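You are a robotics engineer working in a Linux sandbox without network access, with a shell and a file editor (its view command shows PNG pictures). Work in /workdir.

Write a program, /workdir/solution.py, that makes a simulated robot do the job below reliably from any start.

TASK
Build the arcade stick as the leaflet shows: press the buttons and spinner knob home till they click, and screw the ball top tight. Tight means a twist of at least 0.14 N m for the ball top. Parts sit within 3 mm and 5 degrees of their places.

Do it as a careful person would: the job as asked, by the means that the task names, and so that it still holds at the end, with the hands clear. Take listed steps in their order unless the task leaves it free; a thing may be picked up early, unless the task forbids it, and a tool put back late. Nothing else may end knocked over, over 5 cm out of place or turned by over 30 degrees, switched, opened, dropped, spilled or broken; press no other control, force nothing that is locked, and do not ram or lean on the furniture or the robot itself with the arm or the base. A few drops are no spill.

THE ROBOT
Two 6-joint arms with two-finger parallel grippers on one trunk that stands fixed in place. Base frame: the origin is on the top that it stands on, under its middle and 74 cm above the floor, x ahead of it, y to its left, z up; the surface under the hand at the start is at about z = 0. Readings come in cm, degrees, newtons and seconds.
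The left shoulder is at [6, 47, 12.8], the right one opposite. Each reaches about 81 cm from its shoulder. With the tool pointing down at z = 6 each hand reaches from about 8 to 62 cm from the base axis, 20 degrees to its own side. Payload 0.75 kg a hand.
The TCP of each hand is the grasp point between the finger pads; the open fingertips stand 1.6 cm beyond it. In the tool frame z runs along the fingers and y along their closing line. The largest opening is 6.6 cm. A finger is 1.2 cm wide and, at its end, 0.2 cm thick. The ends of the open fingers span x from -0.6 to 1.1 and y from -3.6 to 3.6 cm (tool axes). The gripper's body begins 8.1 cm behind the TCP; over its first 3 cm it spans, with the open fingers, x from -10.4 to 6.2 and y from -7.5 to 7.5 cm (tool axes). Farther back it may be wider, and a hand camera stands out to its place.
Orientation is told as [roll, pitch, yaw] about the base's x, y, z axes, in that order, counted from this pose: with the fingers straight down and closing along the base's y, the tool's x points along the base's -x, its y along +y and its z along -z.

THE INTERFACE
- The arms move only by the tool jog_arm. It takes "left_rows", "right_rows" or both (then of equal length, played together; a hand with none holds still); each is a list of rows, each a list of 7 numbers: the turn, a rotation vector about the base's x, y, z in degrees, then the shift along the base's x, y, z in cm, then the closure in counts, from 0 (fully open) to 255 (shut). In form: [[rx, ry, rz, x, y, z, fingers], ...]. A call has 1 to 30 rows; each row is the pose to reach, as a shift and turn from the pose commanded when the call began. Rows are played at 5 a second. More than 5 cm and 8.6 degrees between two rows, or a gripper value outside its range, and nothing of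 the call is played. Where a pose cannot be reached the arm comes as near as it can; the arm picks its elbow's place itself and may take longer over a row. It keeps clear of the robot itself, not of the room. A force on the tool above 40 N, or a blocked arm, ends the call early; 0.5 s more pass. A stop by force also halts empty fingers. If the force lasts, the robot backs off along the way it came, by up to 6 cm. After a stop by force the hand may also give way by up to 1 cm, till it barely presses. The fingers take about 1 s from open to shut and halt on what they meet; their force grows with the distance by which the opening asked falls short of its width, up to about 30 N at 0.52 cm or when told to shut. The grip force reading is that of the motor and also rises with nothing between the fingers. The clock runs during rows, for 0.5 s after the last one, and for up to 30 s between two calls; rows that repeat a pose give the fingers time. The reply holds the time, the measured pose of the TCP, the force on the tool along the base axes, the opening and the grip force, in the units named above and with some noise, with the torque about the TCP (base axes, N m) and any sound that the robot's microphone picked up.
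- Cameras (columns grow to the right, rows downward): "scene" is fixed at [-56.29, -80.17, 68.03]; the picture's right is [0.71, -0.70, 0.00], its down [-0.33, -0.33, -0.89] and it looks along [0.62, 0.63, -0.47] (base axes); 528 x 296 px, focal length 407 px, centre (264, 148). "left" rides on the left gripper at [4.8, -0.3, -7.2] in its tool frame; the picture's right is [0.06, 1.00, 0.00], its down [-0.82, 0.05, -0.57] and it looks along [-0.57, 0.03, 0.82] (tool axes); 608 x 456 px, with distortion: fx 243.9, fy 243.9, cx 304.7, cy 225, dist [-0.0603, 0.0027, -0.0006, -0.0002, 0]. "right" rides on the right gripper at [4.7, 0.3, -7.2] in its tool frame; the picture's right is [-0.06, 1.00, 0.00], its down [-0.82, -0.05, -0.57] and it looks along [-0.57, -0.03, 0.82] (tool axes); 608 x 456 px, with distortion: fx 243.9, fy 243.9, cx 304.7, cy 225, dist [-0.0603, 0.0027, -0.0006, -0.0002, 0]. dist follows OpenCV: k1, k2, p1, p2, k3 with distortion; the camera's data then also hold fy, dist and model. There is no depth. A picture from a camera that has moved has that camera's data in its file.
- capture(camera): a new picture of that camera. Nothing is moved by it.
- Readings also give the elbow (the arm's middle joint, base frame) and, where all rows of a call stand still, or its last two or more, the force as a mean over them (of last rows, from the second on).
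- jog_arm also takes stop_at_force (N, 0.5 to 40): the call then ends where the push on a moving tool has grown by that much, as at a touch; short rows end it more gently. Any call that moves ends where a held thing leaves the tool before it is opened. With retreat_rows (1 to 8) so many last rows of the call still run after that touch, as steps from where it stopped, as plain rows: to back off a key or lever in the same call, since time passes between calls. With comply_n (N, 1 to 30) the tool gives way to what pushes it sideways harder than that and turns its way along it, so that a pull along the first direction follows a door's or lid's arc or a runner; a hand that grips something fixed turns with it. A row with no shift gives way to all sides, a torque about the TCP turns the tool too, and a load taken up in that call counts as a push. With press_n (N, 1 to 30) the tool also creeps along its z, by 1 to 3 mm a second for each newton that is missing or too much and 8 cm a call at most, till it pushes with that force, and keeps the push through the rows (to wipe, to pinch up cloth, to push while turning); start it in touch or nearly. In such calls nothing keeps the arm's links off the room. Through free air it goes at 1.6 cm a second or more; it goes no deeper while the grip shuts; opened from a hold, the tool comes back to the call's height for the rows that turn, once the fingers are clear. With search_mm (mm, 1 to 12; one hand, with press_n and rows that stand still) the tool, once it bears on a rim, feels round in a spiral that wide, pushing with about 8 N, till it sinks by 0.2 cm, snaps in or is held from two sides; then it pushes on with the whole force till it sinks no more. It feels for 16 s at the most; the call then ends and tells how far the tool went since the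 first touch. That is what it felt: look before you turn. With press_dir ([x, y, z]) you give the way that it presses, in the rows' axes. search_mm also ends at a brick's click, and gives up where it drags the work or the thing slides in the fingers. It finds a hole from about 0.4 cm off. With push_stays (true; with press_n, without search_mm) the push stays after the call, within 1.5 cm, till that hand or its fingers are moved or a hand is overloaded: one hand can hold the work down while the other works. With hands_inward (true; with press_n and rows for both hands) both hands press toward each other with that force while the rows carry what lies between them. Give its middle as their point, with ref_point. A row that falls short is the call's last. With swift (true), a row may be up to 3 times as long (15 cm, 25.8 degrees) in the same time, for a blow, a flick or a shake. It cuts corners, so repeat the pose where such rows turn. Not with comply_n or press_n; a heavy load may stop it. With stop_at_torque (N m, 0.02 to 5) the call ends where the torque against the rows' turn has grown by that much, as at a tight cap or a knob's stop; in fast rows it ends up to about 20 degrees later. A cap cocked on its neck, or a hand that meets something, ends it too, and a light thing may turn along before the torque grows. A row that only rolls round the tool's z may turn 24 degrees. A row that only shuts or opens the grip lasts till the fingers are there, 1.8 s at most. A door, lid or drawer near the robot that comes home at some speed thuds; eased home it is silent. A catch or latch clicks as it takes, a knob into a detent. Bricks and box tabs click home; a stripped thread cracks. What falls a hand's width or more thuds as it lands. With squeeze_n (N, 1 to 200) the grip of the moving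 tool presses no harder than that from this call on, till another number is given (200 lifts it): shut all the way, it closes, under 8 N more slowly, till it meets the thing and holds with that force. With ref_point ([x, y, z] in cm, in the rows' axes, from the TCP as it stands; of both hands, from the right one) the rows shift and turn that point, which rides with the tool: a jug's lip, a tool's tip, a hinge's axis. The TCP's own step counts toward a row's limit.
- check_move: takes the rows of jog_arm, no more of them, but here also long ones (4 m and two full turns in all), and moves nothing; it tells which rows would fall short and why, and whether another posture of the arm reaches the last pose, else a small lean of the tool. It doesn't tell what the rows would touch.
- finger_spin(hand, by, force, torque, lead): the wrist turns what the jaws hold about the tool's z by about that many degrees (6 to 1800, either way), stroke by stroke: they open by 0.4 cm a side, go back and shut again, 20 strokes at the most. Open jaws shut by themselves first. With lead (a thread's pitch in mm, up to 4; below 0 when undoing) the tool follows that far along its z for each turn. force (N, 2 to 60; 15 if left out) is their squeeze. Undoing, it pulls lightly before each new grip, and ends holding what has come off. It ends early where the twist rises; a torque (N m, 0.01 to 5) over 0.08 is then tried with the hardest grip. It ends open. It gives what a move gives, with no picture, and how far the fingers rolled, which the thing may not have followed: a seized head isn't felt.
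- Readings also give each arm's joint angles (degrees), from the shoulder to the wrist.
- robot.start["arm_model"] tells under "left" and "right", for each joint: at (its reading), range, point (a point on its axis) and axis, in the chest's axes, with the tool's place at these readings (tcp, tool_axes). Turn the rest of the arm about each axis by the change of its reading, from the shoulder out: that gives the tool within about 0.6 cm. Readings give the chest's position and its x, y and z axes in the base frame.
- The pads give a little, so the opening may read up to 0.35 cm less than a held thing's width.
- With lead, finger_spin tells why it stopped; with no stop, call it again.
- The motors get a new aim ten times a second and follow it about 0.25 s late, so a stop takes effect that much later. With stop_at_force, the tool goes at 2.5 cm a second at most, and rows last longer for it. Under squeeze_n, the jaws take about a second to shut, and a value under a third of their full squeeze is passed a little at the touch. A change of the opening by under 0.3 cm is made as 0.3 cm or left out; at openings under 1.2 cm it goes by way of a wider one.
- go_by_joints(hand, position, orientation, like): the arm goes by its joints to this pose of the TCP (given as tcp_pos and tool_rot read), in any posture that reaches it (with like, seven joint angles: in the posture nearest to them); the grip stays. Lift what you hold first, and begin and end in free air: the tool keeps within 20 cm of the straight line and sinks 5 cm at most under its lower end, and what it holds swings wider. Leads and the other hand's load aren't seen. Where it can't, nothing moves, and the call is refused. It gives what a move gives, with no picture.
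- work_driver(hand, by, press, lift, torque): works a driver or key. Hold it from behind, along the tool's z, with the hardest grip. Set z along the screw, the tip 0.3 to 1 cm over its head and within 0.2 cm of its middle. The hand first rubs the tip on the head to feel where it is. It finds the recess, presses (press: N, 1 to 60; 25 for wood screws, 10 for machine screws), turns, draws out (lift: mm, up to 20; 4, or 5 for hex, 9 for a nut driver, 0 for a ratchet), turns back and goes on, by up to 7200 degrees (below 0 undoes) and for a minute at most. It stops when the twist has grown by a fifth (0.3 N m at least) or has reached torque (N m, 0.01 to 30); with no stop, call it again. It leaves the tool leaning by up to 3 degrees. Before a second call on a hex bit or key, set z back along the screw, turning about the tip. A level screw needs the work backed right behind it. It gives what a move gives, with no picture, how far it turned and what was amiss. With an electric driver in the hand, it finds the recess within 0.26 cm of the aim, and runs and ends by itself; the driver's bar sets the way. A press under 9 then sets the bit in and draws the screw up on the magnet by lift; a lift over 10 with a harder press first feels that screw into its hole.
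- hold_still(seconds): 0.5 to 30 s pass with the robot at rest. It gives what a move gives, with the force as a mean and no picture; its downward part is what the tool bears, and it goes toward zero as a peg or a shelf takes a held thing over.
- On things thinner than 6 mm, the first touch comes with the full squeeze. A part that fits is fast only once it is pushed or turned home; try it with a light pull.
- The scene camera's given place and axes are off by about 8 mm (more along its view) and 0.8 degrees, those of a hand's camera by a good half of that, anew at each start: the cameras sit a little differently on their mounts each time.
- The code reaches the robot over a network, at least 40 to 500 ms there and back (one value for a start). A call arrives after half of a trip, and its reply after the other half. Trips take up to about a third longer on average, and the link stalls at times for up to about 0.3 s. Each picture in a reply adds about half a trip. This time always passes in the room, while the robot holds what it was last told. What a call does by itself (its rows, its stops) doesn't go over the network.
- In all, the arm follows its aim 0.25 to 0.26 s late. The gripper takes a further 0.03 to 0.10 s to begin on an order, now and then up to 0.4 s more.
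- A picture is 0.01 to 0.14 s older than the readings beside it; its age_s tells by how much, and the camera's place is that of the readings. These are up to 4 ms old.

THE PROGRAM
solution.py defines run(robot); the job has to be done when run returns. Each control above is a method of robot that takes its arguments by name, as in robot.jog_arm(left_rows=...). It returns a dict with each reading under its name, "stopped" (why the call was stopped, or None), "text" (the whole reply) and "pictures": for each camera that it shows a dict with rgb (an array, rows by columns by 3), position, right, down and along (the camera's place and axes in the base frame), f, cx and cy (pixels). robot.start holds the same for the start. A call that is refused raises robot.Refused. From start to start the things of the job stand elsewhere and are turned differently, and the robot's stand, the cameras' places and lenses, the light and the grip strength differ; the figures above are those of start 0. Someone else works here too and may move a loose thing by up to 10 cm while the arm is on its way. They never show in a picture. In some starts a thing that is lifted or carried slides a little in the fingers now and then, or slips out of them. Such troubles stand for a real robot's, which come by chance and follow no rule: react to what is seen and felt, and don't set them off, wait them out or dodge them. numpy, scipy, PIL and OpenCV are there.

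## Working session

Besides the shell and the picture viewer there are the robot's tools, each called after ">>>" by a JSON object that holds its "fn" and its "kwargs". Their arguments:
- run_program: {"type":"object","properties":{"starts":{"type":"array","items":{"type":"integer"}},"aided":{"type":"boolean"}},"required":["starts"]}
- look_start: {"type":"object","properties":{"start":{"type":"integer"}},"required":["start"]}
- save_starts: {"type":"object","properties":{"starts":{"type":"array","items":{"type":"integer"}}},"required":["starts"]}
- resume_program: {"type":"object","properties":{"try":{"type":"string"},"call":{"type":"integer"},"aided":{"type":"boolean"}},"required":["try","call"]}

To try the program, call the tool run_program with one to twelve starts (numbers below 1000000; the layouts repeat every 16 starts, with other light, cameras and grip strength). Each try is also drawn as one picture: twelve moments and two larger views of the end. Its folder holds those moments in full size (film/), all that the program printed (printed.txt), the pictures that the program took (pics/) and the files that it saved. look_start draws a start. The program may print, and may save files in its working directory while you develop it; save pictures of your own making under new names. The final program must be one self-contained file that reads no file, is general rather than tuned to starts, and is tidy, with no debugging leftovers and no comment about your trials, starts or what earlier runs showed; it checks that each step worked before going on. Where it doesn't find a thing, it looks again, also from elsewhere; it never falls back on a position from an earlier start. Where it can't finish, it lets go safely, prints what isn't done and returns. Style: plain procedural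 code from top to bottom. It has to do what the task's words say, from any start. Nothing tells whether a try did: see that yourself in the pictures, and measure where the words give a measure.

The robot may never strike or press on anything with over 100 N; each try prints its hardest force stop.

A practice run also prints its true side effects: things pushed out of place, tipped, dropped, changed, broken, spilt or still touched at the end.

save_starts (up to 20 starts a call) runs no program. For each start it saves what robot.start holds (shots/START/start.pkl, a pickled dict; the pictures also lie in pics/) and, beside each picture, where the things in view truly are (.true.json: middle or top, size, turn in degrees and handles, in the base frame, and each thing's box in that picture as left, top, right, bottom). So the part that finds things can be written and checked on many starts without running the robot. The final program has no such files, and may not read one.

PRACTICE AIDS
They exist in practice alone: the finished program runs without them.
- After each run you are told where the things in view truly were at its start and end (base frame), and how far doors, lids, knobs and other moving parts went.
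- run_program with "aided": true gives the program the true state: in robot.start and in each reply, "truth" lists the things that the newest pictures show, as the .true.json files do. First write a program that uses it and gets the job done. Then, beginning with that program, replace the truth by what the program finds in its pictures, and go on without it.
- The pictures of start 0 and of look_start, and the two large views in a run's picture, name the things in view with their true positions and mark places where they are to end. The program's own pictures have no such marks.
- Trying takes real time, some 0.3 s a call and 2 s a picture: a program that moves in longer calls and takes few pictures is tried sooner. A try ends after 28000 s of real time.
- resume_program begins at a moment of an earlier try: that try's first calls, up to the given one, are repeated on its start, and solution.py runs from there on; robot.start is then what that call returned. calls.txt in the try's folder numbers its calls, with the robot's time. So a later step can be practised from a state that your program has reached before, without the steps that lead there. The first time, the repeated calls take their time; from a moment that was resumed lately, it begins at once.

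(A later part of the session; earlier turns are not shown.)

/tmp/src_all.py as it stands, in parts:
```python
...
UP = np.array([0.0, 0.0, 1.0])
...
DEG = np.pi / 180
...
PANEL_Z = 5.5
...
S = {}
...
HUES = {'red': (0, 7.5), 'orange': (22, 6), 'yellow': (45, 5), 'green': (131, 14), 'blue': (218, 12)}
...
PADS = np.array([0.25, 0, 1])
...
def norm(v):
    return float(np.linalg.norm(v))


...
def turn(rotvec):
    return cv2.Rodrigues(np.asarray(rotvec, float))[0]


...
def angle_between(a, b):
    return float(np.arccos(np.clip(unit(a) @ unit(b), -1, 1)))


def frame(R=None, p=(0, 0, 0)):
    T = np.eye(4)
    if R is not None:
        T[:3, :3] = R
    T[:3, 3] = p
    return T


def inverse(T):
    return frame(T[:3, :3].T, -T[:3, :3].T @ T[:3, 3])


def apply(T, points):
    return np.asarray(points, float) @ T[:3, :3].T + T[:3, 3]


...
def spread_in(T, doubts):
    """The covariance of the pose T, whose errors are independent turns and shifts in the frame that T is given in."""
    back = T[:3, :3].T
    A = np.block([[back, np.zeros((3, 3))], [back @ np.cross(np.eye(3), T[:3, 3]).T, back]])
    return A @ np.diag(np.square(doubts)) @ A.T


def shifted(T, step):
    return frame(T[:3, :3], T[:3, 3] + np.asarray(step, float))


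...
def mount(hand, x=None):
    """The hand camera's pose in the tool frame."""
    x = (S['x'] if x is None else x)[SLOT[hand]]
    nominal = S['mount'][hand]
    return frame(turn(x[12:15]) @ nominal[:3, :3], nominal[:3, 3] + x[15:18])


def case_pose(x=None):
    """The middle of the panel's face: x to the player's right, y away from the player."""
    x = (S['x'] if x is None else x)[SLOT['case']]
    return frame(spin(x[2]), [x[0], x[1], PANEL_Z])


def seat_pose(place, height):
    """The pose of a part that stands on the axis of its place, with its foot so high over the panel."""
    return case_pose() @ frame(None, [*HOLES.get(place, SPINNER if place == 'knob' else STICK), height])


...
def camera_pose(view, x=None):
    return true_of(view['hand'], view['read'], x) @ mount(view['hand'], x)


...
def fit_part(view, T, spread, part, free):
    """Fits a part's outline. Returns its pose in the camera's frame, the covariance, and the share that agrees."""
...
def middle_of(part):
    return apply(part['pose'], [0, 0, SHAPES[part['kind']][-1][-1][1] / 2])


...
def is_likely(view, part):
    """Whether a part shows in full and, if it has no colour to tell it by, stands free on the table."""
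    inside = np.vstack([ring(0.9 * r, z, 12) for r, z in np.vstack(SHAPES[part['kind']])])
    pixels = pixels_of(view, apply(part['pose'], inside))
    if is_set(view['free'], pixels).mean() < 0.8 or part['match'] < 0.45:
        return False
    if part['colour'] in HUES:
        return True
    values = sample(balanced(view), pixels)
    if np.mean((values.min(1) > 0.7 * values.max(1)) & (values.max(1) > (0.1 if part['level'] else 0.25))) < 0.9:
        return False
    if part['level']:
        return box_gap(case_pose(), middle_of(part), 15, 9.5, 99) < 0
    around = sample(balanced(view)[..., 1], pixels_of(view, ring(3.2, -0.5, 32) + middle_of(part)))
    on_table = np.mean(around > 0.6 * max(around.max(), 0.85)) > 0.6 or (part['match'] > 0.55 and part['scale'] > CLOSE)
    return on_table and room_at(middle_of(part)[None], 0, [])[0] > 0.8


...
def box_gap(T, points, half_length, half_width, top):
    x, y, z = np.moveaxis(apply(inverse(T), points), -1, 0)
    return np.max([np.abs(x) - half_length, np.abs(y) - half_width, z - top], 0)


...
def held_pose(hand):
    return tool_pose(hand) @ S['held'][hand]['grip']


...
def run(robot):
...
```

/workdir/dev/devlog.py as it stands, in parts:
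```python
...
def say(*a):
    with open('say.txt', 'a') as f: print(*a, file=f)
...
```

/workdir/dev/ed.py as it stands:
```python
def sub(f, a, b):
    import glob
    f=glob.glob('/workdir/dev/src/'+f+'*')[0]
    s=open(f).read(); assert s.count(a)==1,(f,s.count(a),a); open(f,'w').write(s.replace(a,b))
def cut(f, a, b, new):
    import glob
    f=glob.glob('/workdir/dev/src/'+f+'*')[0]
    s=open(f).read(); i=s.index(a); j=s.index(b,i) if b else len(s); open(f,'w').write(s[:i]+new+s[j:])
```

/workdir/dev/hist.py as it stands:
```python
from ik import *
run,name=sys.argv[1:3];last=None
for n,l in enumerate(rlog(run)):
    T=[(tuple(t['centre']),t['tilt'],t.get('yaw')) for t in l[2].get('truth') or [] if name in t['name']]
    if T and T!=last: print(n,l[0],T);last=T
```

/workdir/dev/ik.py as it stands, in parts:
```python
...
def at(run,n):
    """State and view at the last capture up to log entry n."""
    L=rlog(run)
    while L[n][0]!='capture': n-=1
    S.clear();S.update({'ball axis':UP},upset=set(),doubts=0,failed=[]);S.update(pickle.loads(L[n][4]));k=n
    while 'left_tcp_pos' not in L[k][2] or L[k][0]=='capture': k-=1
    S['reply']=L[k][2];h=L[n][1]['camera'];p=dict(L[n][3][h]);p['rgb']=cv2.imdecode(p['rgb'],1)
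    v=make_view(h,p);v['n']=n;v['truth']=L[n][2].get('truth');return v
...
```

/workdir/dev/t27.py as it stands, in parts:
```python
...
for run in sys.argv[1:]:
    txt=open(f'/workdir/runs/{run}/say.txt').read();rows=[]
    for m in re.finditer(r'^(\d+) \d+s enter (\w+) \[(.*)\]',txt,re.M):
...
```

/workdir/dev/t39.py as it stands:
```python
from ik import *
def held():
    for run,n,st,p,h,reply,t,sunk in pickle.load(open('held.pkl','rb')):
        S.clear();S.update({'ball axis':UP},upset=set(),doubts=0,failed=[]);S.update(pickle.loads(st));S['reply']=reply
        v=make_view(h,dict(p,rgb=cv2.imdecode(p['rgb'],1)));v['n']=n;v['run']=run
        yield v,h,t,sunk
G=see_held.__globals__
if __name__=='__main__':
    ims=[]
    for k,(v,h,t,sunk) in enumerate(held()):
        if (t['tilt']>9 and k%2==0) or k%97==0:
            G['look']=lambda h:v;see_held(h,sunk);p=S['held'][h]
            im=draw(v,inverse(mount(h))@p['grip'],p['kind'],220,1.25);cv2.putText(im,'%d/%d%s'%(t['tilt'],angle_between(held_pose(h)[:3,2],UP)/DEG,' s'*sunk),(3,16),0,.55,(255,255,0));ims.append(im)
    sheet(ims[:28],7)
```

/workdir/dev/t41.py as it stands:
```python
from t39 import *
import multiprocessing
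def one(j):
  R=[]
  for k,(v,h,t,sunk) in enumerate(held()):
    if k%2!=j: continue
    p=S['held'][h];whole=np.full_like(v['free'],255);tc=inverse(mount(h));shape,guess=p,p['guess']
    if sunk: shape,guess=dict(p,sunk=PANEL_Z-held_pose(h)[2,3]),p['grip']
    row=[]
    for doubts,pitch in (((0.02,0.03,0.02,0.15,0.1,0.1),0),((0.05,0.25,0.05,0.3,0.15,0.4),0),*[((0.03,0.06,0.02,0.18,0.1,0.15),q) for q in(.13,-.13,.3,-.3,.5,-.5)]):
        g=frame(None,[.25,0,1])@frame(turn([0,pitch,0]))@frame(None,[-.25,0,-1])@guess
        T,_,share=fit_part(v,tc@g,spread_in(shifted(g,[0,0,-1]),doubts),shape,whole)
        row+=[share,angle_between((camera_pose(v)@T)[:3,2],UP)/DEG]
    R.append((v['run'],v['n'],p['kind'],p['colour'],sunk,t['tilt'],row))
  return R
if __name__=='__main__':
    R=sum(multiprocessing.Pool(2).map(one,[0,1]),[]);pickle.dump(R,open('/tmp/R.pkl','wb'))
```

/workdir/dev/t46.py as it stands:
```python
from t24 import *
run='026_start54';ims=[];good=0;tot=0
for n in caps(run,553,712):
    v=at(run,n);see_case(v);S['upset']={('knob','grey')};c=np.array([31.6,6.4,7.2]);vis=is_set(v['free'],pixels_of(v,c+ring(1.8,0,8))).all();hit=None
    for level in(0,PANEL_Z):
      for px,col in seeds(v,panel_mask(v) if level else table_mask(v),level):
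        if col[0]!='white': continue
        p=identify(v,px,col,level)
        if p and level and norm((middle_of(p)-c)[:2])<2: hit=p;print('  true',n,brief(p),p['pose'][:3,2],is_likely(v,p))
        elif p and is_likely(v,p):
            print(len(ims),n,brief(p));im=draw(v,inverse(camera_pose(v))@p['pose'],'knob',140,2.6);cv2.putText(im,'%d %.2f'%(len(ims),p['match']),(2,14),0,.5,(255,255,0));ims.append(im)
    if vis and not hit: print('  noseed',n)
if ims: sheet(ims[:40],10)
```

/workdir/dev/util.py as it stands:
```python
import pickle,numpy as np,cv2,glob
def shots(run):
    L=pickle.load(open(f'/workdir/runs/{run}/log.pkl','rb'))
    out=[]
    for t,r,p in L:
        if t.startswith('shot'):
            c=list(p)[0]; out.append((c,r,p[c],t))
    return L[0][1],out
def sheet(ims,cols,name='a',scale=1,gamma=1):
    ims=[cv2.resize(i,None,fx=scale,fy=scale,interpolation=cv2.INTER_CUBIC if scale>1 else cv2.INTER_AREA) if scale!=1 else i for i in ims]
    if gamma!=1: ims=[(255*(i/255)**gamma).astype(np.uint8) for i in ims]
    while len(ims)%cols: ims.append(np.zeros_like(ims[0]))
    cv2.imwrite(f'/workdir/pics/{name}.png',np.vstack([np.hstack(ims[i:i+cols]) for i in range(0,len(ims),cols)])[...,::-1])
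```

```bash
cd /workdir/dev; export OMP_NUM_THREADS=1; python - <<'E'
from ed import *
sub('26',"""    if part['level']:
        return box_gap(case_pose(), middle_of(part), 15, 9.5, 99) < 0
""","""    if part['level']:
        taken = [seat_pose(place, 0)[:2, 3] for place, other in S['fitted'].items() if other['colour'] not in HUES]
        return (box_gap(case_pose(), middle_of(part), 15, 9.5, 99) < 0
                and all(norm(middle_of(part)[:2] - seat) > 2.4 for seat in taken))
""")
E
cat load.py; time python t46.py
```

```text
import glob,types,sys
sys.path.insert(0,'/workdir/dev')
from util import *
np.set_printoptions(precision=2,suppress=True,linewidth=170)
SRC=''.join(open(f).read() for f in sorted(glob.glob('/workdir/dev/src/*.py')))
open('/tmp/src_all.py','w').write(SRC)
exec(compile(SRC,'/tmp/src_all.py','exec'),globals())
def fake(start): set_up(types.SimpleNamespace(start=start))
def load_start(run):
    L=pickle.load(open(f'/workdir/runs/{run}/log.pkl','rb')); s=dict(L[0][1],pictures=L[0][2]); return s
0 553 grey knob [25.4 15.1  1.6] L0 up0.00 m0.46 s11
  true 553 grey knob [30.9  6.5  7.1] L5.5 up0.00 m0.88 s17 [1. 0. 0.] True
  true 563 grey knob [30.9  6.4  7.1] L5.5 up0.00 m0.69 s10 [1. 0. 0.] True
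  true 565 grey knob [30.9  6.5  7.1] L5.5 up0.00 m0.91 s11 [1. 0. 0.] True
  true 567 grey knob [30.7  6.5  7.1] L5.5 up0.00 m0.69 s11 [-1.  0.  0.] True
  true 569 grey knob [31.   6.2  7. ] L5.5 up0.02 m0.68 s9 [ 0.99 -0.15  0.02] True
  noseed 575
  true 577 grey knob [30.9  6.5  7.1] L5.5 up0.00 m0.77 s7 [-1.  0.  0.] True
  true 577 grey knob [33.4  6.7  7.1] L5.5 up0.01 m0.29 s7 [0.95 0.33 0.01] False
  true 579 grey knob [30.9  6.6  7.1] L5.5 up0.00 m0.77 s8 [1. 0. 0.] True
  true 581 grey knob [31.4  6.4  6.4] L5.5 up1.00 m0.62 s7 [ 0. -0.  1.] True
1 583 grey knob [ 19.7 -13.    7.1] L5.5 up0.00 m0.65 s7
  noseed 585
  true 587 grey knob [30.8  6.2  7.1] L5.5 up0.00 m0.57 s5 [-1.  0.  0.] True
  true 596 grey knob [30.9  5.6  7.1] L5.5 up-0.01 m0.52 s5 [-0.33 -0.95 -0.01] False
  noseed 598
  true 600 grey knob [30.9  5.7  7.1] L5.5 up-0.00 m0.65 s7 [ 1.  -0.1 -0. ] True
  true 604 grey knob [30.9  6.3  7.2] L5.5 up-0.02 m0.55 s7 [ 1.    0.   -0.02] True
  noseed 608
2 610 grey knob [ 19.9 -15.3   7.1] L5.5 up0.00 m0.51 s7
3 610 grey knob [ 19.9 -15.5   7.1] L5.5 up0.00 m0.48 s7
  noseed 627
  noseed 636
4 638 grey knob [ 20.  -14.1   7.1] L5.5 up0.00 m0.49 s11
  noseed 643
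  true 647 grey knob [31.   6.4  7.1] L5.5 up0.00 m1.04 s11 [1. 0. 0.] False
  true 649 grey knob [31.   6.5  7.1] L5.5 up0.01 m0.65 s10 [ 1.   -0.04  0.01] False
  true 651 grey knob [31.   6.3  7.1] L5.5 up0.00 m0.56 s8 [1. 0. 0.] True
  noseed 654
  noseed 656
  true 658 grey knob [31.1  6.7  7.1] L5.5 up0.00 m0.52 s7 [1. 0. 0.] True
  noseed 662
real	1m32.572s
user	1m34.550s
sys	0m1.698s
```

```bash
cd /workdir/dev; ./sy 026_start54 520 580 200; ./sm 026_start58 150 60
```

```text
 520 {press_n: 20} heard: snap
524 press_home OK
524 do_step ===== OK (small, white, (back, 3))
524 choose (knob, grey, knob) grey knob [ 9.6 23.7 0.9] L0 up1.00 m1.05 s7 v1.0
524 plan_carry (left, tilt, 0, 0, side, 0.0, roll, 1, 46, None) 0.2
529 look_near (left, array([ 9.57, 23.74, 0.86]), grey)
529 pick_up FAIL 6.55 None (spinn, [10.5, 23.7, 0.9], 0)
529 choose (knob, grey, knob) grey knob [ 9.8 23.8 0.9] L0 up1.00 m1.07 s9 v0.6
529 plan_carry (left, tilt, 0, 0, side, 0.0, roll, 1, 46, None) 0.2
538 pick_up OK 3.09 grey knob [ 9.7 23.8 0.9] L0 up1.00 m0.90 s16 v1.0 (spinn, [10.4, 24.3, 3.7], 1)
540 see_held ok [0.66 0.66] [0.23 0.02 1.23] lean 1.6 (spinn, [33.8, 6.6, 11.0], 2)
543 see_held ok [0.6 0.61] [-0.01 -0.01 1.67] lean 12.6 (spinn, [33.8, 6.7, 8.9], 0)
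549 see_held ok [0.55 0.67] [0.15 0.01 1.51] lean 13.7 (spinn, [33.7, 6.6, 8.0], 13)
549 enter OK [ 1.16 0.12 13.66]
553 see_seated FAIL [0.52 0. 0.13] (spinn, [31.6, 6.4, 7.2], 90)
569 look_near (left, array([33.57, 6.51, 13.06]), grey)
569 choose (knob, grey, knob) None
## 026_start58 ok=16 surveys=1 pickfail=8 enterfail=0 turns=14
326 pick_up FAIL 4.85 None (ball , [32.5, 33.1, 1.7], 151)
616 plan_turn (left, tilt, -35, 35, side, 0.0, roll, 20, 11, array([44. , 14. , 0. , 0.14])) 2.3
642 plan_turn (left, tilt, -7, 49, side, 0.0, roll, 11, -89, array([44. , 24. , 0. , 0.03])) 14.9
668 plan_turn (left, tilt, -21, 0, side, 0.0, roll, -89, 9, array([34. , 24. , 0. , 0.04])) 1.0
694 plan_turn (left, tilt, 49, -35, side, 0.0, roll, -83, 9, array([34. , 24. , 0. , 0.04])) 3.0
698 look_near (left, array([38.03, 12.05, 1.75]), red)
698 pick_up FAIL 6.56 None (large, [23.4, 11.8, 5.2], 0)
698 plan_turn (left, tilt, 49, -35, side, 0.0, roll, -83, -26, array([40. , 24. , 0. , 0.04])) 3.1
702 look_near (left, array([38.31, 12.42, 1.75]), red)
702 pick_up FAIL 6.56 None (large, [23.4, 11.8, 5.2], 0)
702 plan_turn (left, tilt, 49, -35, side, 0.0, roll, -83, -26, array([40. , 24. , 0. , 0.04])) 3.1
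706 look_near (left, array([38.31, 12.4 , 1.75]), red)
706 pick_up FAIL 6.56 None (large, [23.4, 11.8, 5.2], 0)
706 plan_turn (left, tilt, 49, -35, side, 0.0, roll, -83, -26, array([40. , 24. , 0. , 0.04])) 3.1
710 look_near (left, array([38.3 , 12.42, 1.75]), red)
710 pick_up FAIL 6.56 None (large, [23.4, 11.8, 5.2], 0)
710 plan_turn (left, tilt, 49, -35, side, 0.0, roll, -83, -26, array([40. , 24. , 0. , 0.04])) 3.1
714 look_near (left, array([38.31, 12.41, 1.75]), red)
714 pick_up FAIL 6.56 None (large, [23.4, 11.8, 5.2], 0)
714 plan_turn (left, tilt, 49, -35, side, 0.0, roll, -83, -26, array([40. , 24. , 0. , 0.04])) 3.1
718 look_near (left, array([38.31, 12.39, 1.75]), red)
718 pick_up FAIL 6.56 None (large, [23.4, 11.8, 5.2], 0)
718 plan_turn (left, tilt, 49, -35, side, 0.0, roll, -83, -26, array([40. , 24. , 0. , 0.04])) 3.1
722 look_near (left, array([38.31, 12.39, 1.75]), red)
722 pick_up FAIL 6.56 None (large, [23.4, 11.8, 5.2], 0)
722 plan_turn (left, tilt, 49, -35, side, 0.0, roll, -83, -26, array([40. , 24. , 0. , 0.04])) 3.1
747 plan_turn (left, tilt, 28, -42, side, 0.0, roll, -2, 33, array([38. , 26. , 0. , 0.13])) 13.5
774 plan_turn (left, tilt, 21, -42, side, 0.0, roll, -2, 38, array([32. , 26. , 0. , 0.3])) 15.3
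800 plan_turn (left, tilt, -7, 28, side, 0.0, roll, -84, 3, array([44. , 22. , 0. , 0.05])) 3.3
```

```bash
cd /workdir/dev; ./sy 026_start58 612 900 190; python hist.py 026_start58 ball | tail -50
```

```text
612 see_held ok [0.93 0.93] [ 0.24 -0. 0.9 ] lean 1.9 (shaft, [27.8, -7.8, 6.9], 0)
612 enter OK [0.77 0.17 1.87]
616 see_seated OK [0.01 0.07 0.93] (shaft, [27.8, -7.8, 6.9], 0)
616 do_step ===== OK (washer, red, washer)
616 choose (ball, red, ball) red ball [31.9 33.1 1.6] L0 up1.00 m0.92 s17 v1.0
616 plan_turn (left, tilt, -35, 35, side, 0.0, roll, 20, 11, array([44. , 14. , 0. , 0.14])) 2.3
619 see_hole [ 0.5 -0.05 -0.86] 0.28
626 pick_up OK 3.23 red ball [31.8 33.1 1.7] L0 up-0.86 m0.94 s16 v1.0 (large, [23.4, 11.8, 5.2], 0)
631 see_hole [ 0. -0.79 0.61] 0.75
632 see_underside True [-0.91 -0.01 0.42] lean 52 []
634 see_held ok [0.92 0.92] [0.16 0. 0.85] lean 79.2 (large, [23.4, 11.8, 5.2], 0)
642 choose (ball, red, ball) red ball [44.1 14.2 1.8] L0 up0.18 m0.94 s6 v1.0
642 plan_turn (left, tilt, -7, 49, side, 0.0, roll, 11, -89, array([44. , 24. , 0. , 0.03])) 14.9
644 see_hole [ 0.85 -0.49 0.18] 0.78
652 pick_up OK 3.21 red ball [43.6 13.7 1.8] L0 up0.18 m0.93 s16 v1.0 (large, [27.5, 1.6, 5.2], 0)
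656 see_hole [ 0.01 -0.16 0.99] 0.73
658 see_underside True [-0.95 -0.01 -0.3 ] lean 9 []
660 see_held ok [0.82 0.82] [ 0.14 -0.01 0.84] lean 22.2 (large, [23.4, 11.8, 5.2], 0)
668 choose (ball, red, ball) red ball [43.9 24. 1.7] L0 up0.91 m0.93 s6 v1.0
668 plan_turn (left, tilt, -21, 0, side, 0.0, roll, -89, 9, array([34. , 24. , 0. , 0.04])) 1.0
670 see_hole [-0.21 -0.35 0.91] 0.8
670 see_hole [-0.21 -0.35 0.91] 0.8
678 pick_up OK 3.26 red ball [42.5 23.3 1.8] L0 up0.91 m0.89 s16 v1.0 (large, [23.4, 11.8, 5.2], 0)
682 see_hole None 0.73
684 see_underside False [-0.05 0. -1. ] lean 58 []
686 see_held ok [0.92 0.92] [0.09 0.01 1.01] lean 0.8 (large, [23.4, 11.8, 5.2], 0)
694 choose (ball, red, ball) red ball [38. 12. 1.6] L0 up1.00 m0.89 s6 v1.0
694 plan_turn (left, tilt, 49, -35, side, 0.0, roll, -83, 9, array([34. , 24. , 0. , 0.04])) 3.0
698 look_near (left, array([38.03, 12.05, 1.75]), red)
698 pick_up FAIL 6.56 None (large, [23.4, 11.8, 5.2], 0)
698 choose (ball, red, ball) red ball [38.3 12.4 1.6] L0 up1.00 m0.88 s9 v0.5
698 plan_turn (left, tilt, 49, -35, side, 0.0, roll, -83, -26, array([40. , 24. , 0. , 0.04])) 3.1
702 look_near (left, array([38.31, 12.42, 1.75]), red)
702 pick_up FAIL 6.56 None (large, [23.4, 11.8, 5.2], 0)
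702 choose (ball, red, ball) red ball [38.3 12.4 1.6] L0 up1.00 m0.94 s9 v0.5
702 plan_turn (left, tilt, 49, -35, side, 0.0, roll, -83, -26, array([40. , 24. , 0. , 0.04])) 3.1
706 look_near (left, array([38.31, 12.4 , 1.75]), red)
706 pick_up FAIL 6.56 None (large, [23.4, 11.8, 5.2], 0)
706 choose (ball, red, ball) red ball [38.3 12.4 1.6] L0 up1.00 m0.90 s9 v0.5
706 plan_turn (left, tilt, 49, -35, side, 0.0, roll, -83, -26, array([40. , 24. , 0. , 0.04])) 3.1
710 look_near (left, array([38.3 , 12.42, 1.75]), red)
710 pick_up FAIL 6.56 None (large, [23.4, 11.8, 5.2], 0)
710 choose (ball, red, ball) red ball [38.3 12.4 1.6] L0 up1.00 m0.90 s9 v0.5
710 plan_turn (left, tilt, 49, -35, side, 0.0, roll, -83, -26, array([40. , 24. , 0. , 0.04])) 3.1
714 look_near (left, array([38.31, 12.41, 1.75]), red)
714 pick_up FAIL 6.56 None (large, [23.4, 11.8, 5.2], 0)
714 choose (ball, red, ball) red ball [38.3 12.4 1.6] L0 up1.00 m0.91 s9 v0.5
714 plan_turn (left, tilt, 49, -35, side, 0.0, roll, -83, -26, array([40. , 24. , 0. , 0.04])) 3.1
718 look_near (left, array([38.31, 12.39, 1.75]), red)
718 pick_up FAIL 6.56 None (large, [23.4, 11.8, 5.2], 0)
718 choose (ball, red, ball) red ball [38.3 12.4 1.6] L0 up1.00 m0.92 s9 v0.5
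718 plan_turn (left, tilt, 49, -35, side, 0.0, roll, -83, -26, array([40. , 24. , 0. , 0.04])) 3.1
722 look_near (left, array([38.31, 12.39, 1.75]), red)
722 pick_up FAIL 6.56 None (large, [23.4, 11.8, 5.2], 0)
722 choose (ball, red, ball) red ball [38.3 12.4 1.6] L0 up1.00 m0.92 s9 v0.5
722 plan_turn (left, tilt, 49, -35, side, 0.0, roll, -83, -26, array([40. , 24. , 0. , 0.04])) 3.1
724 see_hole None 0.68
732 pick_up OK 3.32 red ball [38.4 12.5 1.7] L0 up0.00 m0.91 s21 v1.0 (large, [23.4, 11.8, 5.2], 0)
735 see_hole None 0.73
736 see_underside False [ 0.65 0.01 -0.76] lean 101 []
739 see_held ok [0.88 0.88] [ 0.35 -0. 1.02] lean 1.9 (large, [23.4, 11.8, 5.2], 0)
747 choose (ball, red, ball) red ball [38. 12.1 1.6] L0 up1.00 m0.91 s6 v1.0
747 plan_turn (left, tilt, 28, -42, side, 0.0, roll, -2, 33, array([38. , 26. , 0. , 0.13])) 13.5
749 see_hole None 0.76
757 pick_up OK 3.26 red ball [38.1 12.5 1.7] L0 up0.00 m0.90 s19 v1.0 (large, [23.4, 11.8, 5.2], 0)
761 see_hole None 0.72
763 see_underside False [ 0.88 -0.01 -0.47] lean 125 []
766 see_held ok [0.98 0.98] [0.32 0.02 0.88] lean 21.6 (large, [23.4, 11.8, 5.2], 0)
774 choose (ball, red, ball) red ball [38. 12. 1.7] L0 up0.94 m0.90 s6 v1.0
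774 plan_turn (left, tilt, 21, -42, side, 0.0, roll, -2, 38, array([32. , 26. , 0. , 0.3])) 15.3
776 see_hole None 0.78
784 pick_up OK 3.32 red ball [38.4 11.6 1.7] L0 up-0.01 m0.89 s18 v1.0 (large, [23.4, 11.8, 5.2], 0)
788 see_hole [-0.8 0.58 0.16] 0.12
790 see_underside False [ 0.13 -0.8 -0.58] lean 81 []
792 see_held ok [0.98 0.98] [0.26 0.01 0.91] lean 39.8 (large, [23.4, 11.8, 5.2], 0)
800 choose (ball, red, ball) red ball [38. 12. 1.7] L0 up0.77 m0.89 s6 v1.0
800 plan_turn (left, tilt, -7, 28, side, 0.0, roll, -84, 3, array([44. , 22. , 0. , 0.05])) 3.3
802 see_hole [-0.43 -0.47 0.77] 0.8
810 pick_up OK 3.25 red ball [38.1 12.2 1.8] L0 up0.77 m0.87 s17 v1.0 (large, [23.4, 11.8, 5.2], 0)
814 see_hole [-0.07 0.46 0.88] 0.08
816 see_underside True [-0.54 -0.04 -0.84] lean 28 []
818 see_held ok [0.97 0.97] [0.18 0.01 0.71] lean 4.2 (large, [23.4, 11.8, 5.2], 0)
826 choose (ball, red, ball) red ball [44. 22. 1.6] L0 up1.00 m0.87 s6 v1.0
826 plan_carry (left, tilt, 14, 14, side, 0.0, roll, 3, -6, array([21.15, -5.02, 5.5 , 1.25])) 3.9
828 see_hole [0. 0. 1.] 0.79
836 pick_up OK 3.23 red ball [43.9 22.2 1.6] L0 up1.00 m0.92 s18 v1.0 (large, [23.4, 11.8, 5.2], 0)
840 see_hole [0.01 0.73 0.68] 0.12
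842 see_underside True [-0.26 -0. -0.96] lean 47 []
844 see_held ok [0.92 0.92] [0.24 0.01 0.79] lean 0.8 (small, [17.3, -1.7, 5.2], 0)
852 choose (ball, red, ball) red ball [21.1 -5. 7.1] L5.5 up1.00 m0.92 s6 v1.0
852 plan_carry (right, tilt, 0, 0, side, 0.0, roll, 20, -31, None) 0.4
855 see_hole [0. 0. 1.] 0.82
863 pick_up OK 3.32 red ball [21.3 -5.1 7.1] L5.5 up1.00 m0.94 s19 v1.0 (small, [17.3, -1.7, 5.2], 0)
866 see_hole [ 0.02 -0.89 0.46] 0.11
868 see_underside True [-0. -0.02 -1. ] lean 62 []
870 see_held ok [0.96 0.96] [0.23 0. 0.72] lean 1.0 (shaft, [27.8, -7.8, 6.9], 0)
873 see_held ok [0.92 0.92] [0.23 0. 0.75] lean 0.7 (shaft, [27.8, -7.8, 6.9], 0)
878 see_held ok [0.88 0.88] [0.22 0. 0.75] lean 0.6 (shaft, [27.8, -7.8, 6.9], 0)
878 enter OK [3.01 0.09 0.56]
 879 finger_spin {hand: right, by: 120, force: 15, torque: 0.25, lead: 1.0} fingers rolled: 120.0 strokes: 2
 880 finger_spin {hand: right, by: 120, force: 15, torque: 0.25, lead: 1.0} fingers rolled: 120.0 strokes: 2
 881 finger_spin {hand: right, by: 120, force: 15, torque: 0.25, lead: 1.0} fingers rolled: 120.0 strokes: 2
 882 finger_spin {hand: right, by: 120, force: 15, torque: 0.25, lead: 1.0} fingers rolled: 120.0 strokes: 2
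 883 finger_spin {hand: right, by: 120, force: 15, torque: 0.25, lead: 1.0} fingers rolled: 120.0 strokes: 2
 884 finger_spin {hand: right, by: 120, force: 15, torque: 0.25, lead: 1.0} fingers rolled: 120.0 strokes: 2
 890 finger_spin {hand: right, by: 120, force: 15, torque: 0.25, lead: 1.0} fingers rolled: 120.0 strokes: 2
 896 finger_spin {hand: right, by: 120, force: 15, torque: 0.25, lead: 1.0} fingers rolled: 120.0 strokes: 2
28 capture [((32.5, 33.1, 1.7), 151, -23.0)]
```

```bash
cd /workdir/dev; cat t41.py; echo ----; cat t42.py; echo ---; cat t24.py; echo; cat t34.py; cat t44.py; ls /workdir/runs | sed 's/_.*//' | uniq -c | tail -12
```

```text
from t39 import *
def one(j):
  R=[]
  for k,(v,h,t,sunk) in enumerate(held()):
    if k%2!=j: continue
    p=S['held'][h];whole=np.full_like(v['free'],255);tc=inverse(mount(h));shape,guess=p,p['guess']
    if sunk: shape,guess=dict(p,sunk=PANEL_Z-held_pose(h)[2,3]),p['grip']
    row=[]
    for doubts,pitch in (((0.02,0.03,0.02,0.15,0.1,0.1),0),((0.05,0.25,0.05,0.3,0.15,0.4),0),*[((0.03,0.06,0.02,0.18,0.1,0.15),q) for q in(.13,-.13,.3,-.3,.5,-.5)]):
        g=frame(None,[.25,0,1])@frame(turn([0,pitch,0]))@frame(None,[-.25,0,-1])@guess
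        T,_,share=fit_part(v,tc@g,spread_in(shifted(g,[0,0,-1]),doubts),shape,whole)
        row+=[share,angle_between((camera_pose(v)@T)[:3,2],UP)/DEG]
    R.append((v['run'],v['n'],p['kind'],p['colour'],sunk,t['tilt'],row))
  return R
if __name__=='__main__':
    R=sum(multiprocessing.Pool(2).map(one,[0,1]),[]);pickle.dump(R,open('/tmp/R.pkl','wb'))
----
import pickle,numpy as np
np.set_printoptions(precision=2,suppress=True,linewidth=170)
R=pickle.load(open('/tmp/R.pkl','rb'))
for name,sel in(('button',lambda r:r[2]!='knob'),('knob',lambda r:r[2]=='knob')):
  for sunk in(False,True):
    for lo,hi in((0,3),(4,8),(9,60)):
        Q=[r for r in R if sel(r) and r[4]==sunk and lo<=r[5]<=hi]
        if not Q: continue
        t=np.array([r[5] for r in Q]);X=np.array([r[6] for r in Q]);sh,le=X[:,::2],X[:,1::2];e=abs(le-t[:,None])
        def pick(m,n): k=np.argmax(sh[:,:n]-np.r_[0,m+.03,[m]*6][:n],1);return np.percentile(e[np.arange(len(k)),k],[50,90,100]).round(1)
        print(name,sunk,lo,hi,len(Q),'tight',np.percentile(e[:,0],[50,90,100]).round(1),'wide',np.percentile(e[:,1],[50,90,100]).round(1),'.02',pick(.02,8),'.05',pick(.05,8),'.08',pick(.08,8),'share',np.percentile(sh.max(1),[0,10,50]))
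---
from ik import *
def cases(pat='*'):
    for f in sorted(glob.glob(f'/workdir/dev/set/{pat}.pkl')):
        for run,n,st,p,h,reply,T in pickle.load(open(f,'rb')):
            S.clear();S.update({'ball axis':UP},upset=set(),doubts=0,failed=[]);S.update(pickle.loads(st));S['reply']=reply
            S['fitted']={k:x for k,x in S['fitted'].items() if x['colour'] in HUES and x['colour']!='red'}
            v=make_view(h,dict(p,rgb=cv2.imdecode(p['rgb'],1)));v['n']=n;v['run']=run
            yield v,T
def crop(v,c,size=140,w=3.0):
    px=pixels_of(v,c);k=w*v['f']/apply(inverse(camera_pose(v)),c)[2];s=size/2/k
    M=np.array([[s,0,size/2-s*px[0]],[0,s,size/2-s*px[1]]]);im=cv2.warpAffine(v['rgb'],M,(size,size),flags=cv2.INTER_CUBIC)
    return (255*(im/255)**.7).astype(np.uint8)
def one(pat):
    out=[]
    for v,T in cases(pat):
        sd=None
        for k,c,tilt in T:
            if ONLY and k not in ONLY: continue
            if sd is None: see_case(v);sd=seeds(v,table_mask(v),0)
            px,col=min(sd,key=lambda s:norm(s[0]-pixels_of(v,c)),default=(None,None))
            far=px is None or norm(on_level(v,px,c[2])-c)>2.8
            if far: px,col=pixels_of(v,c),('white','grey')
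            S['upset']={(a,b) for a,b,_ in STEPS} if UPSET or tilt>20 else set()
            p=identify(v,px,col,0)
            ok=p and p['kind']==k and (k=='ball' or abs(lean_of(p)/DEG-tilt)<(25 if tilt else 14)) and is_likely(v,p)
            out.append((ok,(k,p and p['colour']),p and p['match'],'%s %d %s %d%s -> %s %s'%(v['run'][2:].replace('start',''),v['n'],k,tilt,' noseed'*far,brief(p),p and is_likely(v,p)),None if ok else crop(v,c),far))
    return out
UPSET='-u' in sys.argv;ONLY=[a for a in sys.argv[1:] if a[0]!='-']
if __name__=='__main__':
    import multiprocessing,os
    res=sum(multiprocessing.Pool(2).map(one,[f[:-4] for f in sorted(os.listdir('set'))],1),[]);ims=[];worst={}
    for ok,key,m,text,im,far in res:
        if ok: worst.setdefault(key,[]).append(m)
        else:
            if len(ims)<40: print(len(ims),text)
            cv2.putText(im,str(len(ims)),(2,14),0,.5,(255,255,0));ims.append(im)
    print(len(res)-len(ims),'good',len(ims),'bad',sum(r[5] for r in res),'noseed',{k[0]+k[1][0]:np.round(np.percentile(x,[0,10,50]),2).tolist() for k,x in worst.items()})
    if ims: sheet(ims[:40],10)

from t24 import *
def surv(run):
    V,st,T=pickle.load(open(f'/workdir/dev/sur/{run}.pkl','rb'));S.clear();S.update(st)
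    for v in V: v['rgb']=cv2.imdecode(v['rgb'],1);v['image']=cv2.GaussianBlur(v['rgb'].astype(np.float32),(0,0),.7)
    return V,T
def one(run):
    V,T=surv(run);S['parts']=[]
    for v in V: note_parts(v,(0,PANEL_Z) if '-p' in sys.argv else (0,))
    out=[];used=set();ims=[];true=[]
    for k,c in T:
        p=min(S['parts'],key=lambda p:norm((middle_of(p)-c)[:2]))
        if norm((middle_of(p)-c)[:2])>2.3: out.append('MISS %s %s'%(k,c));continue
        used.add(id(p))
        if p['kind']!=k: out.append('%s as %s v%.1f'%(k,brief(p),p['votes']))
        elif p['votes']<.3: out.append('weak %s v%.2f'%(brief(p),p['votes']))
    for p in S['parts']:
        if id(p) not in used:
            out.append('false %s v%.2f'%(brief(p),p['votes']));v=[v for v in V if v['time']==p['time']][0];ims.append(crop(v,middle_of(p),140,6))
    return run,out,ims
if __name__=='__main__':
    import multiprocessing,os
    ims=[]
    for run,out,im in multiprocessing.Pool(2).map(one,[f[:-4] for f in sorted(os.listdir('sur'))],1):
        print(run,*out,sep='\n    ');ims+=im
    if ims: sheet(ims[:50],10)
from t24 import *
import os
ims=[]
for run in sys.argv[1:]:
  for n in caps(run,45):
    v=at(run,n)
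    if S['held'][v['hand']] or (camera_pose(v)[2,3]<20 and n not in(668,670)): continue
    see_case(v);S['upset']={(a,b) for a,b,_ in STEPS}
    for px,c in seeds(v,panel_mask(v),PANEL_Z):
        p=identify(v,px,c,PANEL_Z)
        if p and is_likely(v,p):
            if min([norm(np.array(t['centre'])-middle_of(p)) for t in v['truth']]+[9])>1.5:
                print(len(ims),run,n,brief(p),apply(inverse(case_pose()),middle_of(p)));ims.append(crop(v,middle_of(p),140,5))
if ims: sheet(ims[:40],10)
      1 015
      2 016
      1 017
      1 018
      1 019
      4 020
      1 021
      4 022
      1 023
      1 024
     12 025
      8 026
```

```bash
cd /workdir/dev; export OMP_NUM_THREADS=1; cat t39.py | head -20; (time python t24.py) 2>&1 | tail -22; python t24.py -u | tail -20
```

```text
from ik import *
def held():
    for run,n,st,p,h,reply,t,sunk in pickle.load(open('held.pkl','rb')):
        S.clear();S.update({'ball axis':UP},upset=set(),doubts=0,failed=[]);S.update(pickle.loads(st));S['reply']=reply
        v=make_view(h,dict(p,rgb=cv2.imdecode(p['rgb'],1)));v['n']=n;v['run']=run
        yield v,h,t,sunk
G=see_held.__globals__
if __name__=='__main__':
    ims=[]
    for k,(v,h,t,sunk) in enumerate(held()):
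        if (t['tilt']>9 and k%2==0) or k%97==0:
            G['look']=lambda h:v;see_held(h,sunk);p=S['held'][h]
            im=draw(v,inverse(mount(h))@p['grip'],p['kind'],220,1.25);cv2.putText(im,'%d/%d%s'%(t['tilt'],angle_between(held_pose(h)[:3,2],UP)/DEG,' s'*sunk),(3,16),0,.55,(255,255,0));ims.append(im)
    sheet(ims[:28],7)
0 0_1 497 small 143 -> orange small [51.9  8.6  1.3] L0 up0.11 m0.81 s18 True
1 5_32 277 large 180 -> green large [ 26.9 -22.    1.4] L0 up-0.81 m0.85 s23 True
2 5_32 280 large 180 -> green large [ 26.4 -21.7   1.5] L0 up-0.81 m0.88 s20 True
3 5_32 282 large 180 -> grey knob [ 26.4 -21.8   0.7] L0 up1.00 m1.29 s19 False
4 5_35 551 sleeve 0 noseed -> grey knob [ 0.4 27.7  0.9] L0 up1.00 m0.21 s15 False
5 5_39 433 sleeve 0 -> red sleeve [33.9 50.9  1.2] L0 up1.00 m0.87 s13 False
6 5_40 662 washer 0 noseed -> grey knob [43.1 36.6  0.9] L0 up1.00 m0.56 s10 False
7 5_44 50 large 0 -> yellow large [ 24.9 -33.5   1.6] L0 up0.08 m0.40 s15 False
602 good 8 bad 2 noseed {'larger': [0.79, 0.82, 0.88], 'largey': [0.71, 0.84, 0.93], 'largeg': [0.65, 0.76, 0.87], 'largeb': [0.6, 0.75, 0.9], 'smallw': [0.7, 0.84, 0.96], 'smallo': [0.76, 0.84, 0.9], 'knobg': [0.62, 0.66, 0.83], 'washerr': [0.92, 0.99, 1.0], 'ballr': [0.8, 0.85, 0.9], 'sleever': [0.67, 0.8, 0.85]}

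real	1m1.107s
user	1m56.312s
sys	0m0.978s
0 6_0 669 knob 0 -> white small [43.9 26.5  1.2] L0 up-1.00 m0.72 s18 True
1 0_1 497 small 143 -> orange small [51.9  8.6  1.3] L0 up0.11 m0.81 s18 True
2 0_4 609 knob 0 -> white small [15.9  2.   1.3] L0 up-0.82 m0.74 s18 True
3 2_1 582 knob 0 -> white small [14.5 29.2  1.3] L0 up-0.80 m0.88 s17 True
4 2_4 629 knob 0 -> white small [15.9  1.6  1.2] L0 up-1.00 m0.67 s18 True
5 5_32 277 large 180 -> green large [ 26.9 -22.    1.4] L0 up-0.81 m0.85 s23 True
6 5_32 280 large 180 -> green large [ 26.4 -21.7   1.5] L0 up-0.81 m0.88 s20 True
7 5_32 282 large 180 -> grey knob [ 26.4 -21.8   0.7] L0 up1.00 m1.29 s19 False
8 5_35 551 sleeve 0 noseed -> grey knob [ 0.4 27.7  0.9] L0 up1.00 m0.21 s15 False
9 5_39 433 sleeve 0 -> red sleeve [33.9 50.9  1.2] L0 up1.00 m0.87 s13 False
10 5_40 662 washer 0 noseed -> grey knob [41.3 36.   1.6] L0 up0.00 m0.66 s11 False
11 5_40 787 knob 0 -> white small [36.  31.6  1.4] L0 up-0.80 m0.69 s17 True
12 5_43 462 sleeve 0 -> red sleeve [12.2 17.6  0.6] L0 up-0.00 m0.83 s11 True
13 5_44 50 large 0 -> yellow large [ 24.9 -33.5   1.6] L0 up0.08 m0.59 s15 True
596 good 14 bad 2 noseed {'larger': [0.79, 0.82, 0.88], 'largey': [0.71, 0.84, 0.93], 'largeg': [0.65, 0.76, 0.87], 'largeb': [0.6, 0.75, 0.9], 'smallw': [0.7, 0.84, 0.96], 'smallo': [0.76, 0.84, 0.9], 'knobg': [0.62, 0.68, 0.85], 'washerr': [0.92, 0.99, 1.0], 'ballr': [0.8, 0.85, 0.9], 'sleever': [0.67, 0.8, 0.85]}
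```

```bash
cd /workdir/dev; export OMP_NUM_THREADS=1; ls -la /tmp/R.pkl held.pkl; cat > t47.py <<'E'
from ik import *
import os,multiprocessing
def one(run):
    R=[]
    for l in open(f'/workdir/runs/{run}/say.txt'):
        w=l.split()
        if len(w)>3 and w[2]=='see_held' and "('spinn'" in l:
            v=at(run,int(w[0]));h=v['hand'];p=S['held'][h]
            if not p or p['kind']!='knob': continue
            t=[t for t in v['truth'] if 'spinn' in t['name']][0];sunk=held_pose(h)[2,3]<7.1
            whole=np.full_like(v['free'],255);tc=inverse(mount(h));shape,guess=p,p['guess']
            if sunk: shape,guess=dict(p,sunk=PANEL_Z-held_pose(h)[2,3]),p['grip']
            row=[]
            for doubts,pitch in (((0.02,0.03,0.02,0.15,0.1,0.1),0),((0.05,0.25,0.05,0.3,0.15,0.4),0),*[((0.03,0.06,0.02,0.18,0.1,0.15),q) for q in(.13,-.13,.3,-.3,.5,-.5)]):
                g=shifted(frame(turn([0,pitch,0]))@shifted(guess,-PADS),PADS)
                T,_,share=fit_part(v,tc@g,spread_in(shifted(g,-PADS),doubts),shape,whole)
                row.append((share,angle_between((camera_pose(v)@T)[:3,2],UP)/DEG,norm(apply(mount(h)@T,UP)-apply(guess,UP))))
            row=np.array(row);k=1+row[1:,0].argmax()
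            R.append('%s %d %s tilt %d base %s alt%d %s'%(run[2:].replace('start',''),v['n'],'s'*int(sunk),t['tilt'],row[0],k,row[k]))
    return R
if __name__=='__main__':
    for R in multiprocessing.Pool(2).map(one,sorted(r for r in os.listdir('/workdir/runs') if r[:3] in('025','026')),1): print(*R,sep='\n')
E
python t47.py
```

```text
-rw-r--r-- 1 agent agent    138466 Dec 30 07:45 /tmp/R.pkl
-rw-r--r-- 1 agent agent 105331129 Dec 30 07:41 held.pkl
5_32 655  tilt 2 base [0.82 1.62 0.04] alt2 [0.83 1.47 0.04]
5_32 658  tilt 1 base [0.79 1.12 0.04] alt1 [0.79 1.18 0.05]
5_32 663 s tilt 1 base [0.72 1.19 0.02] alt2 [0.62 1.87 0.1 ]
5_34 621  tilt 2 base [0.81 1.88 0.2 ] alt2 [0.8  1.24 0.24]
5_34 624  tilt 1 base [0.73 1.47 0.11] alt2 [0.83 0.6  0.23]
5_34 630 s tilt 0 base [0.67 0.64 0.11] alt2 [0.66 1.8  0.19]
5_35 526  tilt 2 base [0.74 1.51 0.08] alt2 [0.74 1.54 0.08]
5_35 529  tilt 0 base [0.68 0.37 0.05] alt2 [0.7  0.56 0.05]
5_35 534 s tilt 0 base [0.65 1.78 0.15] alt2 [0.69 0.58 0.22]
5_37 613  tilt 1 base [0.76 0.72 0.09] alt2 [0.78 0.74 0.1 ]
5_37 616  tilt 1 base [0.69 0.56 0.08] alt3 [0.72 0.21 0.11]
5_37 622 s tilt 2 base [0.65 0.73 0.06] alt2 [0.66 1.7  0.1 ]
5_38 534  tilt 1 base [0.81 0.36 0.06] alt2 [0.8  0.34 0.05]
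5_38 537  tilt 0 base [0.77 0.79 0.05] alt2 [0.76 1.56 0.02]
5_38 542 s tilt 0 base [0.7  0.4  0.04] alt7 [ 0.67 28.62  0.47]
5_39 515  tilt 1 base [0.76 0.37 0.1 ] alt2 [0.81 0.37 0.09]
5_39 518  tilt 0 base [0.82 0.79 0.09] alt2 [0.83 1.11 0.09]
5_39 523 s tilt 0 base [0.79 0.36 0.09] alt2 [0.79 0.1  0.1 ]
5_40 802  tilt 1 base [0.75 1.25 0.06] alt2 [0.79 1.12 0.08]
5_40 805  tilt 1 base [0.76 0.49 0.07] alt2 [0.75 0.93 0.09]
5_40 810 s tilt 0 base [0.74 0.86 0.08] alt2 [0.75 0.64 0.09]
5_41 510 s tilt 1 base [0.67 1.22 0.2 ] alt1 [1.   2.98 0.68]
5_41 528  tilt 1 base [0.84 0.28 0.05] alt1 [0.85 0.21 0.05]
5_41 531 s tilt 0 base [0.81 0.9  0.02] alt1 [0.8  0.95 0.03]
5_41 537 s tilt 21 base [0.47 1.3  0.01] alt4 [ 0.72 19.2   0.07]
5_41 550 s tilt 30 base [0.31 2.45 0.14] alt7 [ 0.46 33.    0.16]
5_41 572  tilt 1 base [0.78 1.19 0.08] alt2 [0.78 1.16 0.08]
5_41 575  tilt 1 base [0.71 0.14 0.08] alt1 [0.74 0.13 0.08]
5_41 581 s tilt 19 base [0.41 2.58 0.12] alt6 [ 0.74 20.22  0.18]
5_41 584  tilt 1 base [ 0.43 19.83  0.04] alt1 [0.82 2.18 0.12]
5_41 587  tilt 0 base [0.83 0.94 0.05] alt2 [0.83 1.16 0.06]
5_41 592 s tilt 1 base [0.87 1.71 0.07] alt3 [0.87 1.68 0.07]
5_43 690  tilt 1 base [0.76 1.17 0.04] alt1 [0.76 1.09 0.04]
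5_43 693  tilt 0 base [0.71 0.35 0.04] alt2 [0.73 1.1  0.03]
5_43 698 s tilt 1 base [0.59 0.73 0.1 ] alt2 [0.54 1.81 0.14]
5_43 702  tilt 1 base [0.76 0.51 0.05] alt1 [0.76 0.66 0.04]
5_43 705  tilt 1 base [0.68 0.96 0.07] alt2 [0.67 1.12 0.07]
5_43 710 s tilt 1 base [0.72 1.06 0.03] alt2 [0.7  0.88 0.03]

5_45 505  tilt 3 base [0.73 2.79 0.01] alt2 [0.73 2.66 0.01]
5_45 508  tilt 1 base [0.73 0.51 0.04] alt2 [0.73 0.85 0.03]
5_45 513 s tilt 1 base [0.74 1.22 0.02] alt2 [0.76 0.68 0.04]
5_47 665  tilt 1 base [0.62 0.48 0.18] alt2 [0.64 0.48 0.19]
5_47 668  tilt 11 base [0.57 0.47 0.03] alt2 [ 0.78 11.92  0.18]
5_47 673 s tilt 11 base [0.73 2.66 0.13] alt2 [ 0.85 11.3   0.13]
6_44 637  tilt 1 base [0.75 1.16 0.05] alt2 [0.78 1.03 0.05]
6_44 640  tilt 1 base [0.74 0.39 0.01] alt1 [ 0.72 12.57  0.69]
6_44 645 s tilt 1 base [0.74 1.1  0.09] alt2 [0.74 0.32 0.12]
6_48 571  tilt 2 base [0.76 1.43 0.15] alt2 [0.74 1.07 0.16]
6_48 574  tilt 1 base [0.62 0.79 0.11] alt1 [0.65 0.97 0.19]
6_48 581 s tilt 0 base [0.66 0.46 0.11] alt2 [0.68 0.36 0.14]
6_49 555  tilt 1 base [0.82 0.76 0.11] alt3 [0.82 0.72 0.11]
6_49 558  tilt 0 base [0.8  0.85 0.12] alt1 [0.84 1.03 0.13]
6_49 564 s tilt 1 base [0.76 1.18 0.05] alt1 [0.75 1.36 0.08]
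6_49 578 s tilt 4 base [0.43 2.24 0.18] alt6 [ 0.56 23.91  0.12]
6_49 598  tilt 2 base [0.72 1.36 0.14] alt3 [0.71 1.9  0.16]
6_49 601  tilt 1 base [0.72 0.33 0.11] alt1 [0.72 0.3  0.13]
6_49 607 s tilt 1 base [0.72 2.08 0.02] alt1 [0.72 2.25 0.02]
6_52 588 s tilt 1 base [0.61 1.52 0.05] alt2 [0.76 7.3  0.15]
6_52 609  tilt 2 base [0.81 1.16 0.14] alt2 [0.81 1.06 0.14]
6_52 612  tilt 1 base [0.76 0.18 0.14] alt5 [ 0.79 14.24  0.24]
6_52 622 s tilt 6 base [0.72 0.75 0.03] alt2 [0.84 6.78 0.08]
6_54 540  tilt 2 base [0.65 1.6  0.15] alt3 [0.66 4.37 0.2 ]
6_54 543  tilt 0 base [0.62 1.31 0.05] alt1 [ 0.72 12.65  0.69]
6_54 549 s tilt 13 base [0.55 0.22 0.11] alt4 [ 0.73 13.52  0.26]
6_58 539  tilt 0 base [0.7  1.09 0.08] alt1 [0.79 2.09 0.45]
6_58 542  tilt 1 base [0.72 0.66 0.08] alt1 [0.65 3.99 0.11]
6_58 549 s tilt 15 base [0.52 0.26 0.07] alt2 [ 0.72 11.76  0.03]
6_62 653  tilt 0 base [0.62 0.14 0.16] alt1 [0.78 1.24 0.62]
6_62 656  tilt 0 base [0.7  1.04 0.15] alt3 [0.79 5.74 0.18]
6_62 662 s tilt 4 base [0.8  0.6  0.01] alt1 [0.82 0.77 0.01]
6_62 706 s tilt 5 base [0.59 1.68 0.09] alt1 [0.97 3.25 1.02]
6_62 726  tilt 2 base [0.68 1.64 0.06] alt2 [0.72 0.86 0.04]
6_62 729  tilt 1 base [0.73 0.41 0.06] alt2 [0.74 0.27 0.03]
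6_62 734 s tilt 1 base [0.76 1.92 0.1 ] alt2 [0.76 0.86 0.16]
6_63 630  tilt 1 base [0.71 0.66 0.03] alt2 [0.76 0.29 0.09]
6_63 633  tilt 1 base [0.72 0.56 0.03] alt2 [0.73 0.14 0.02]
6_63 638 s tilt 0 base [0.62 0.51 0.06] alt2 [0.64 1.3  0.08]
```

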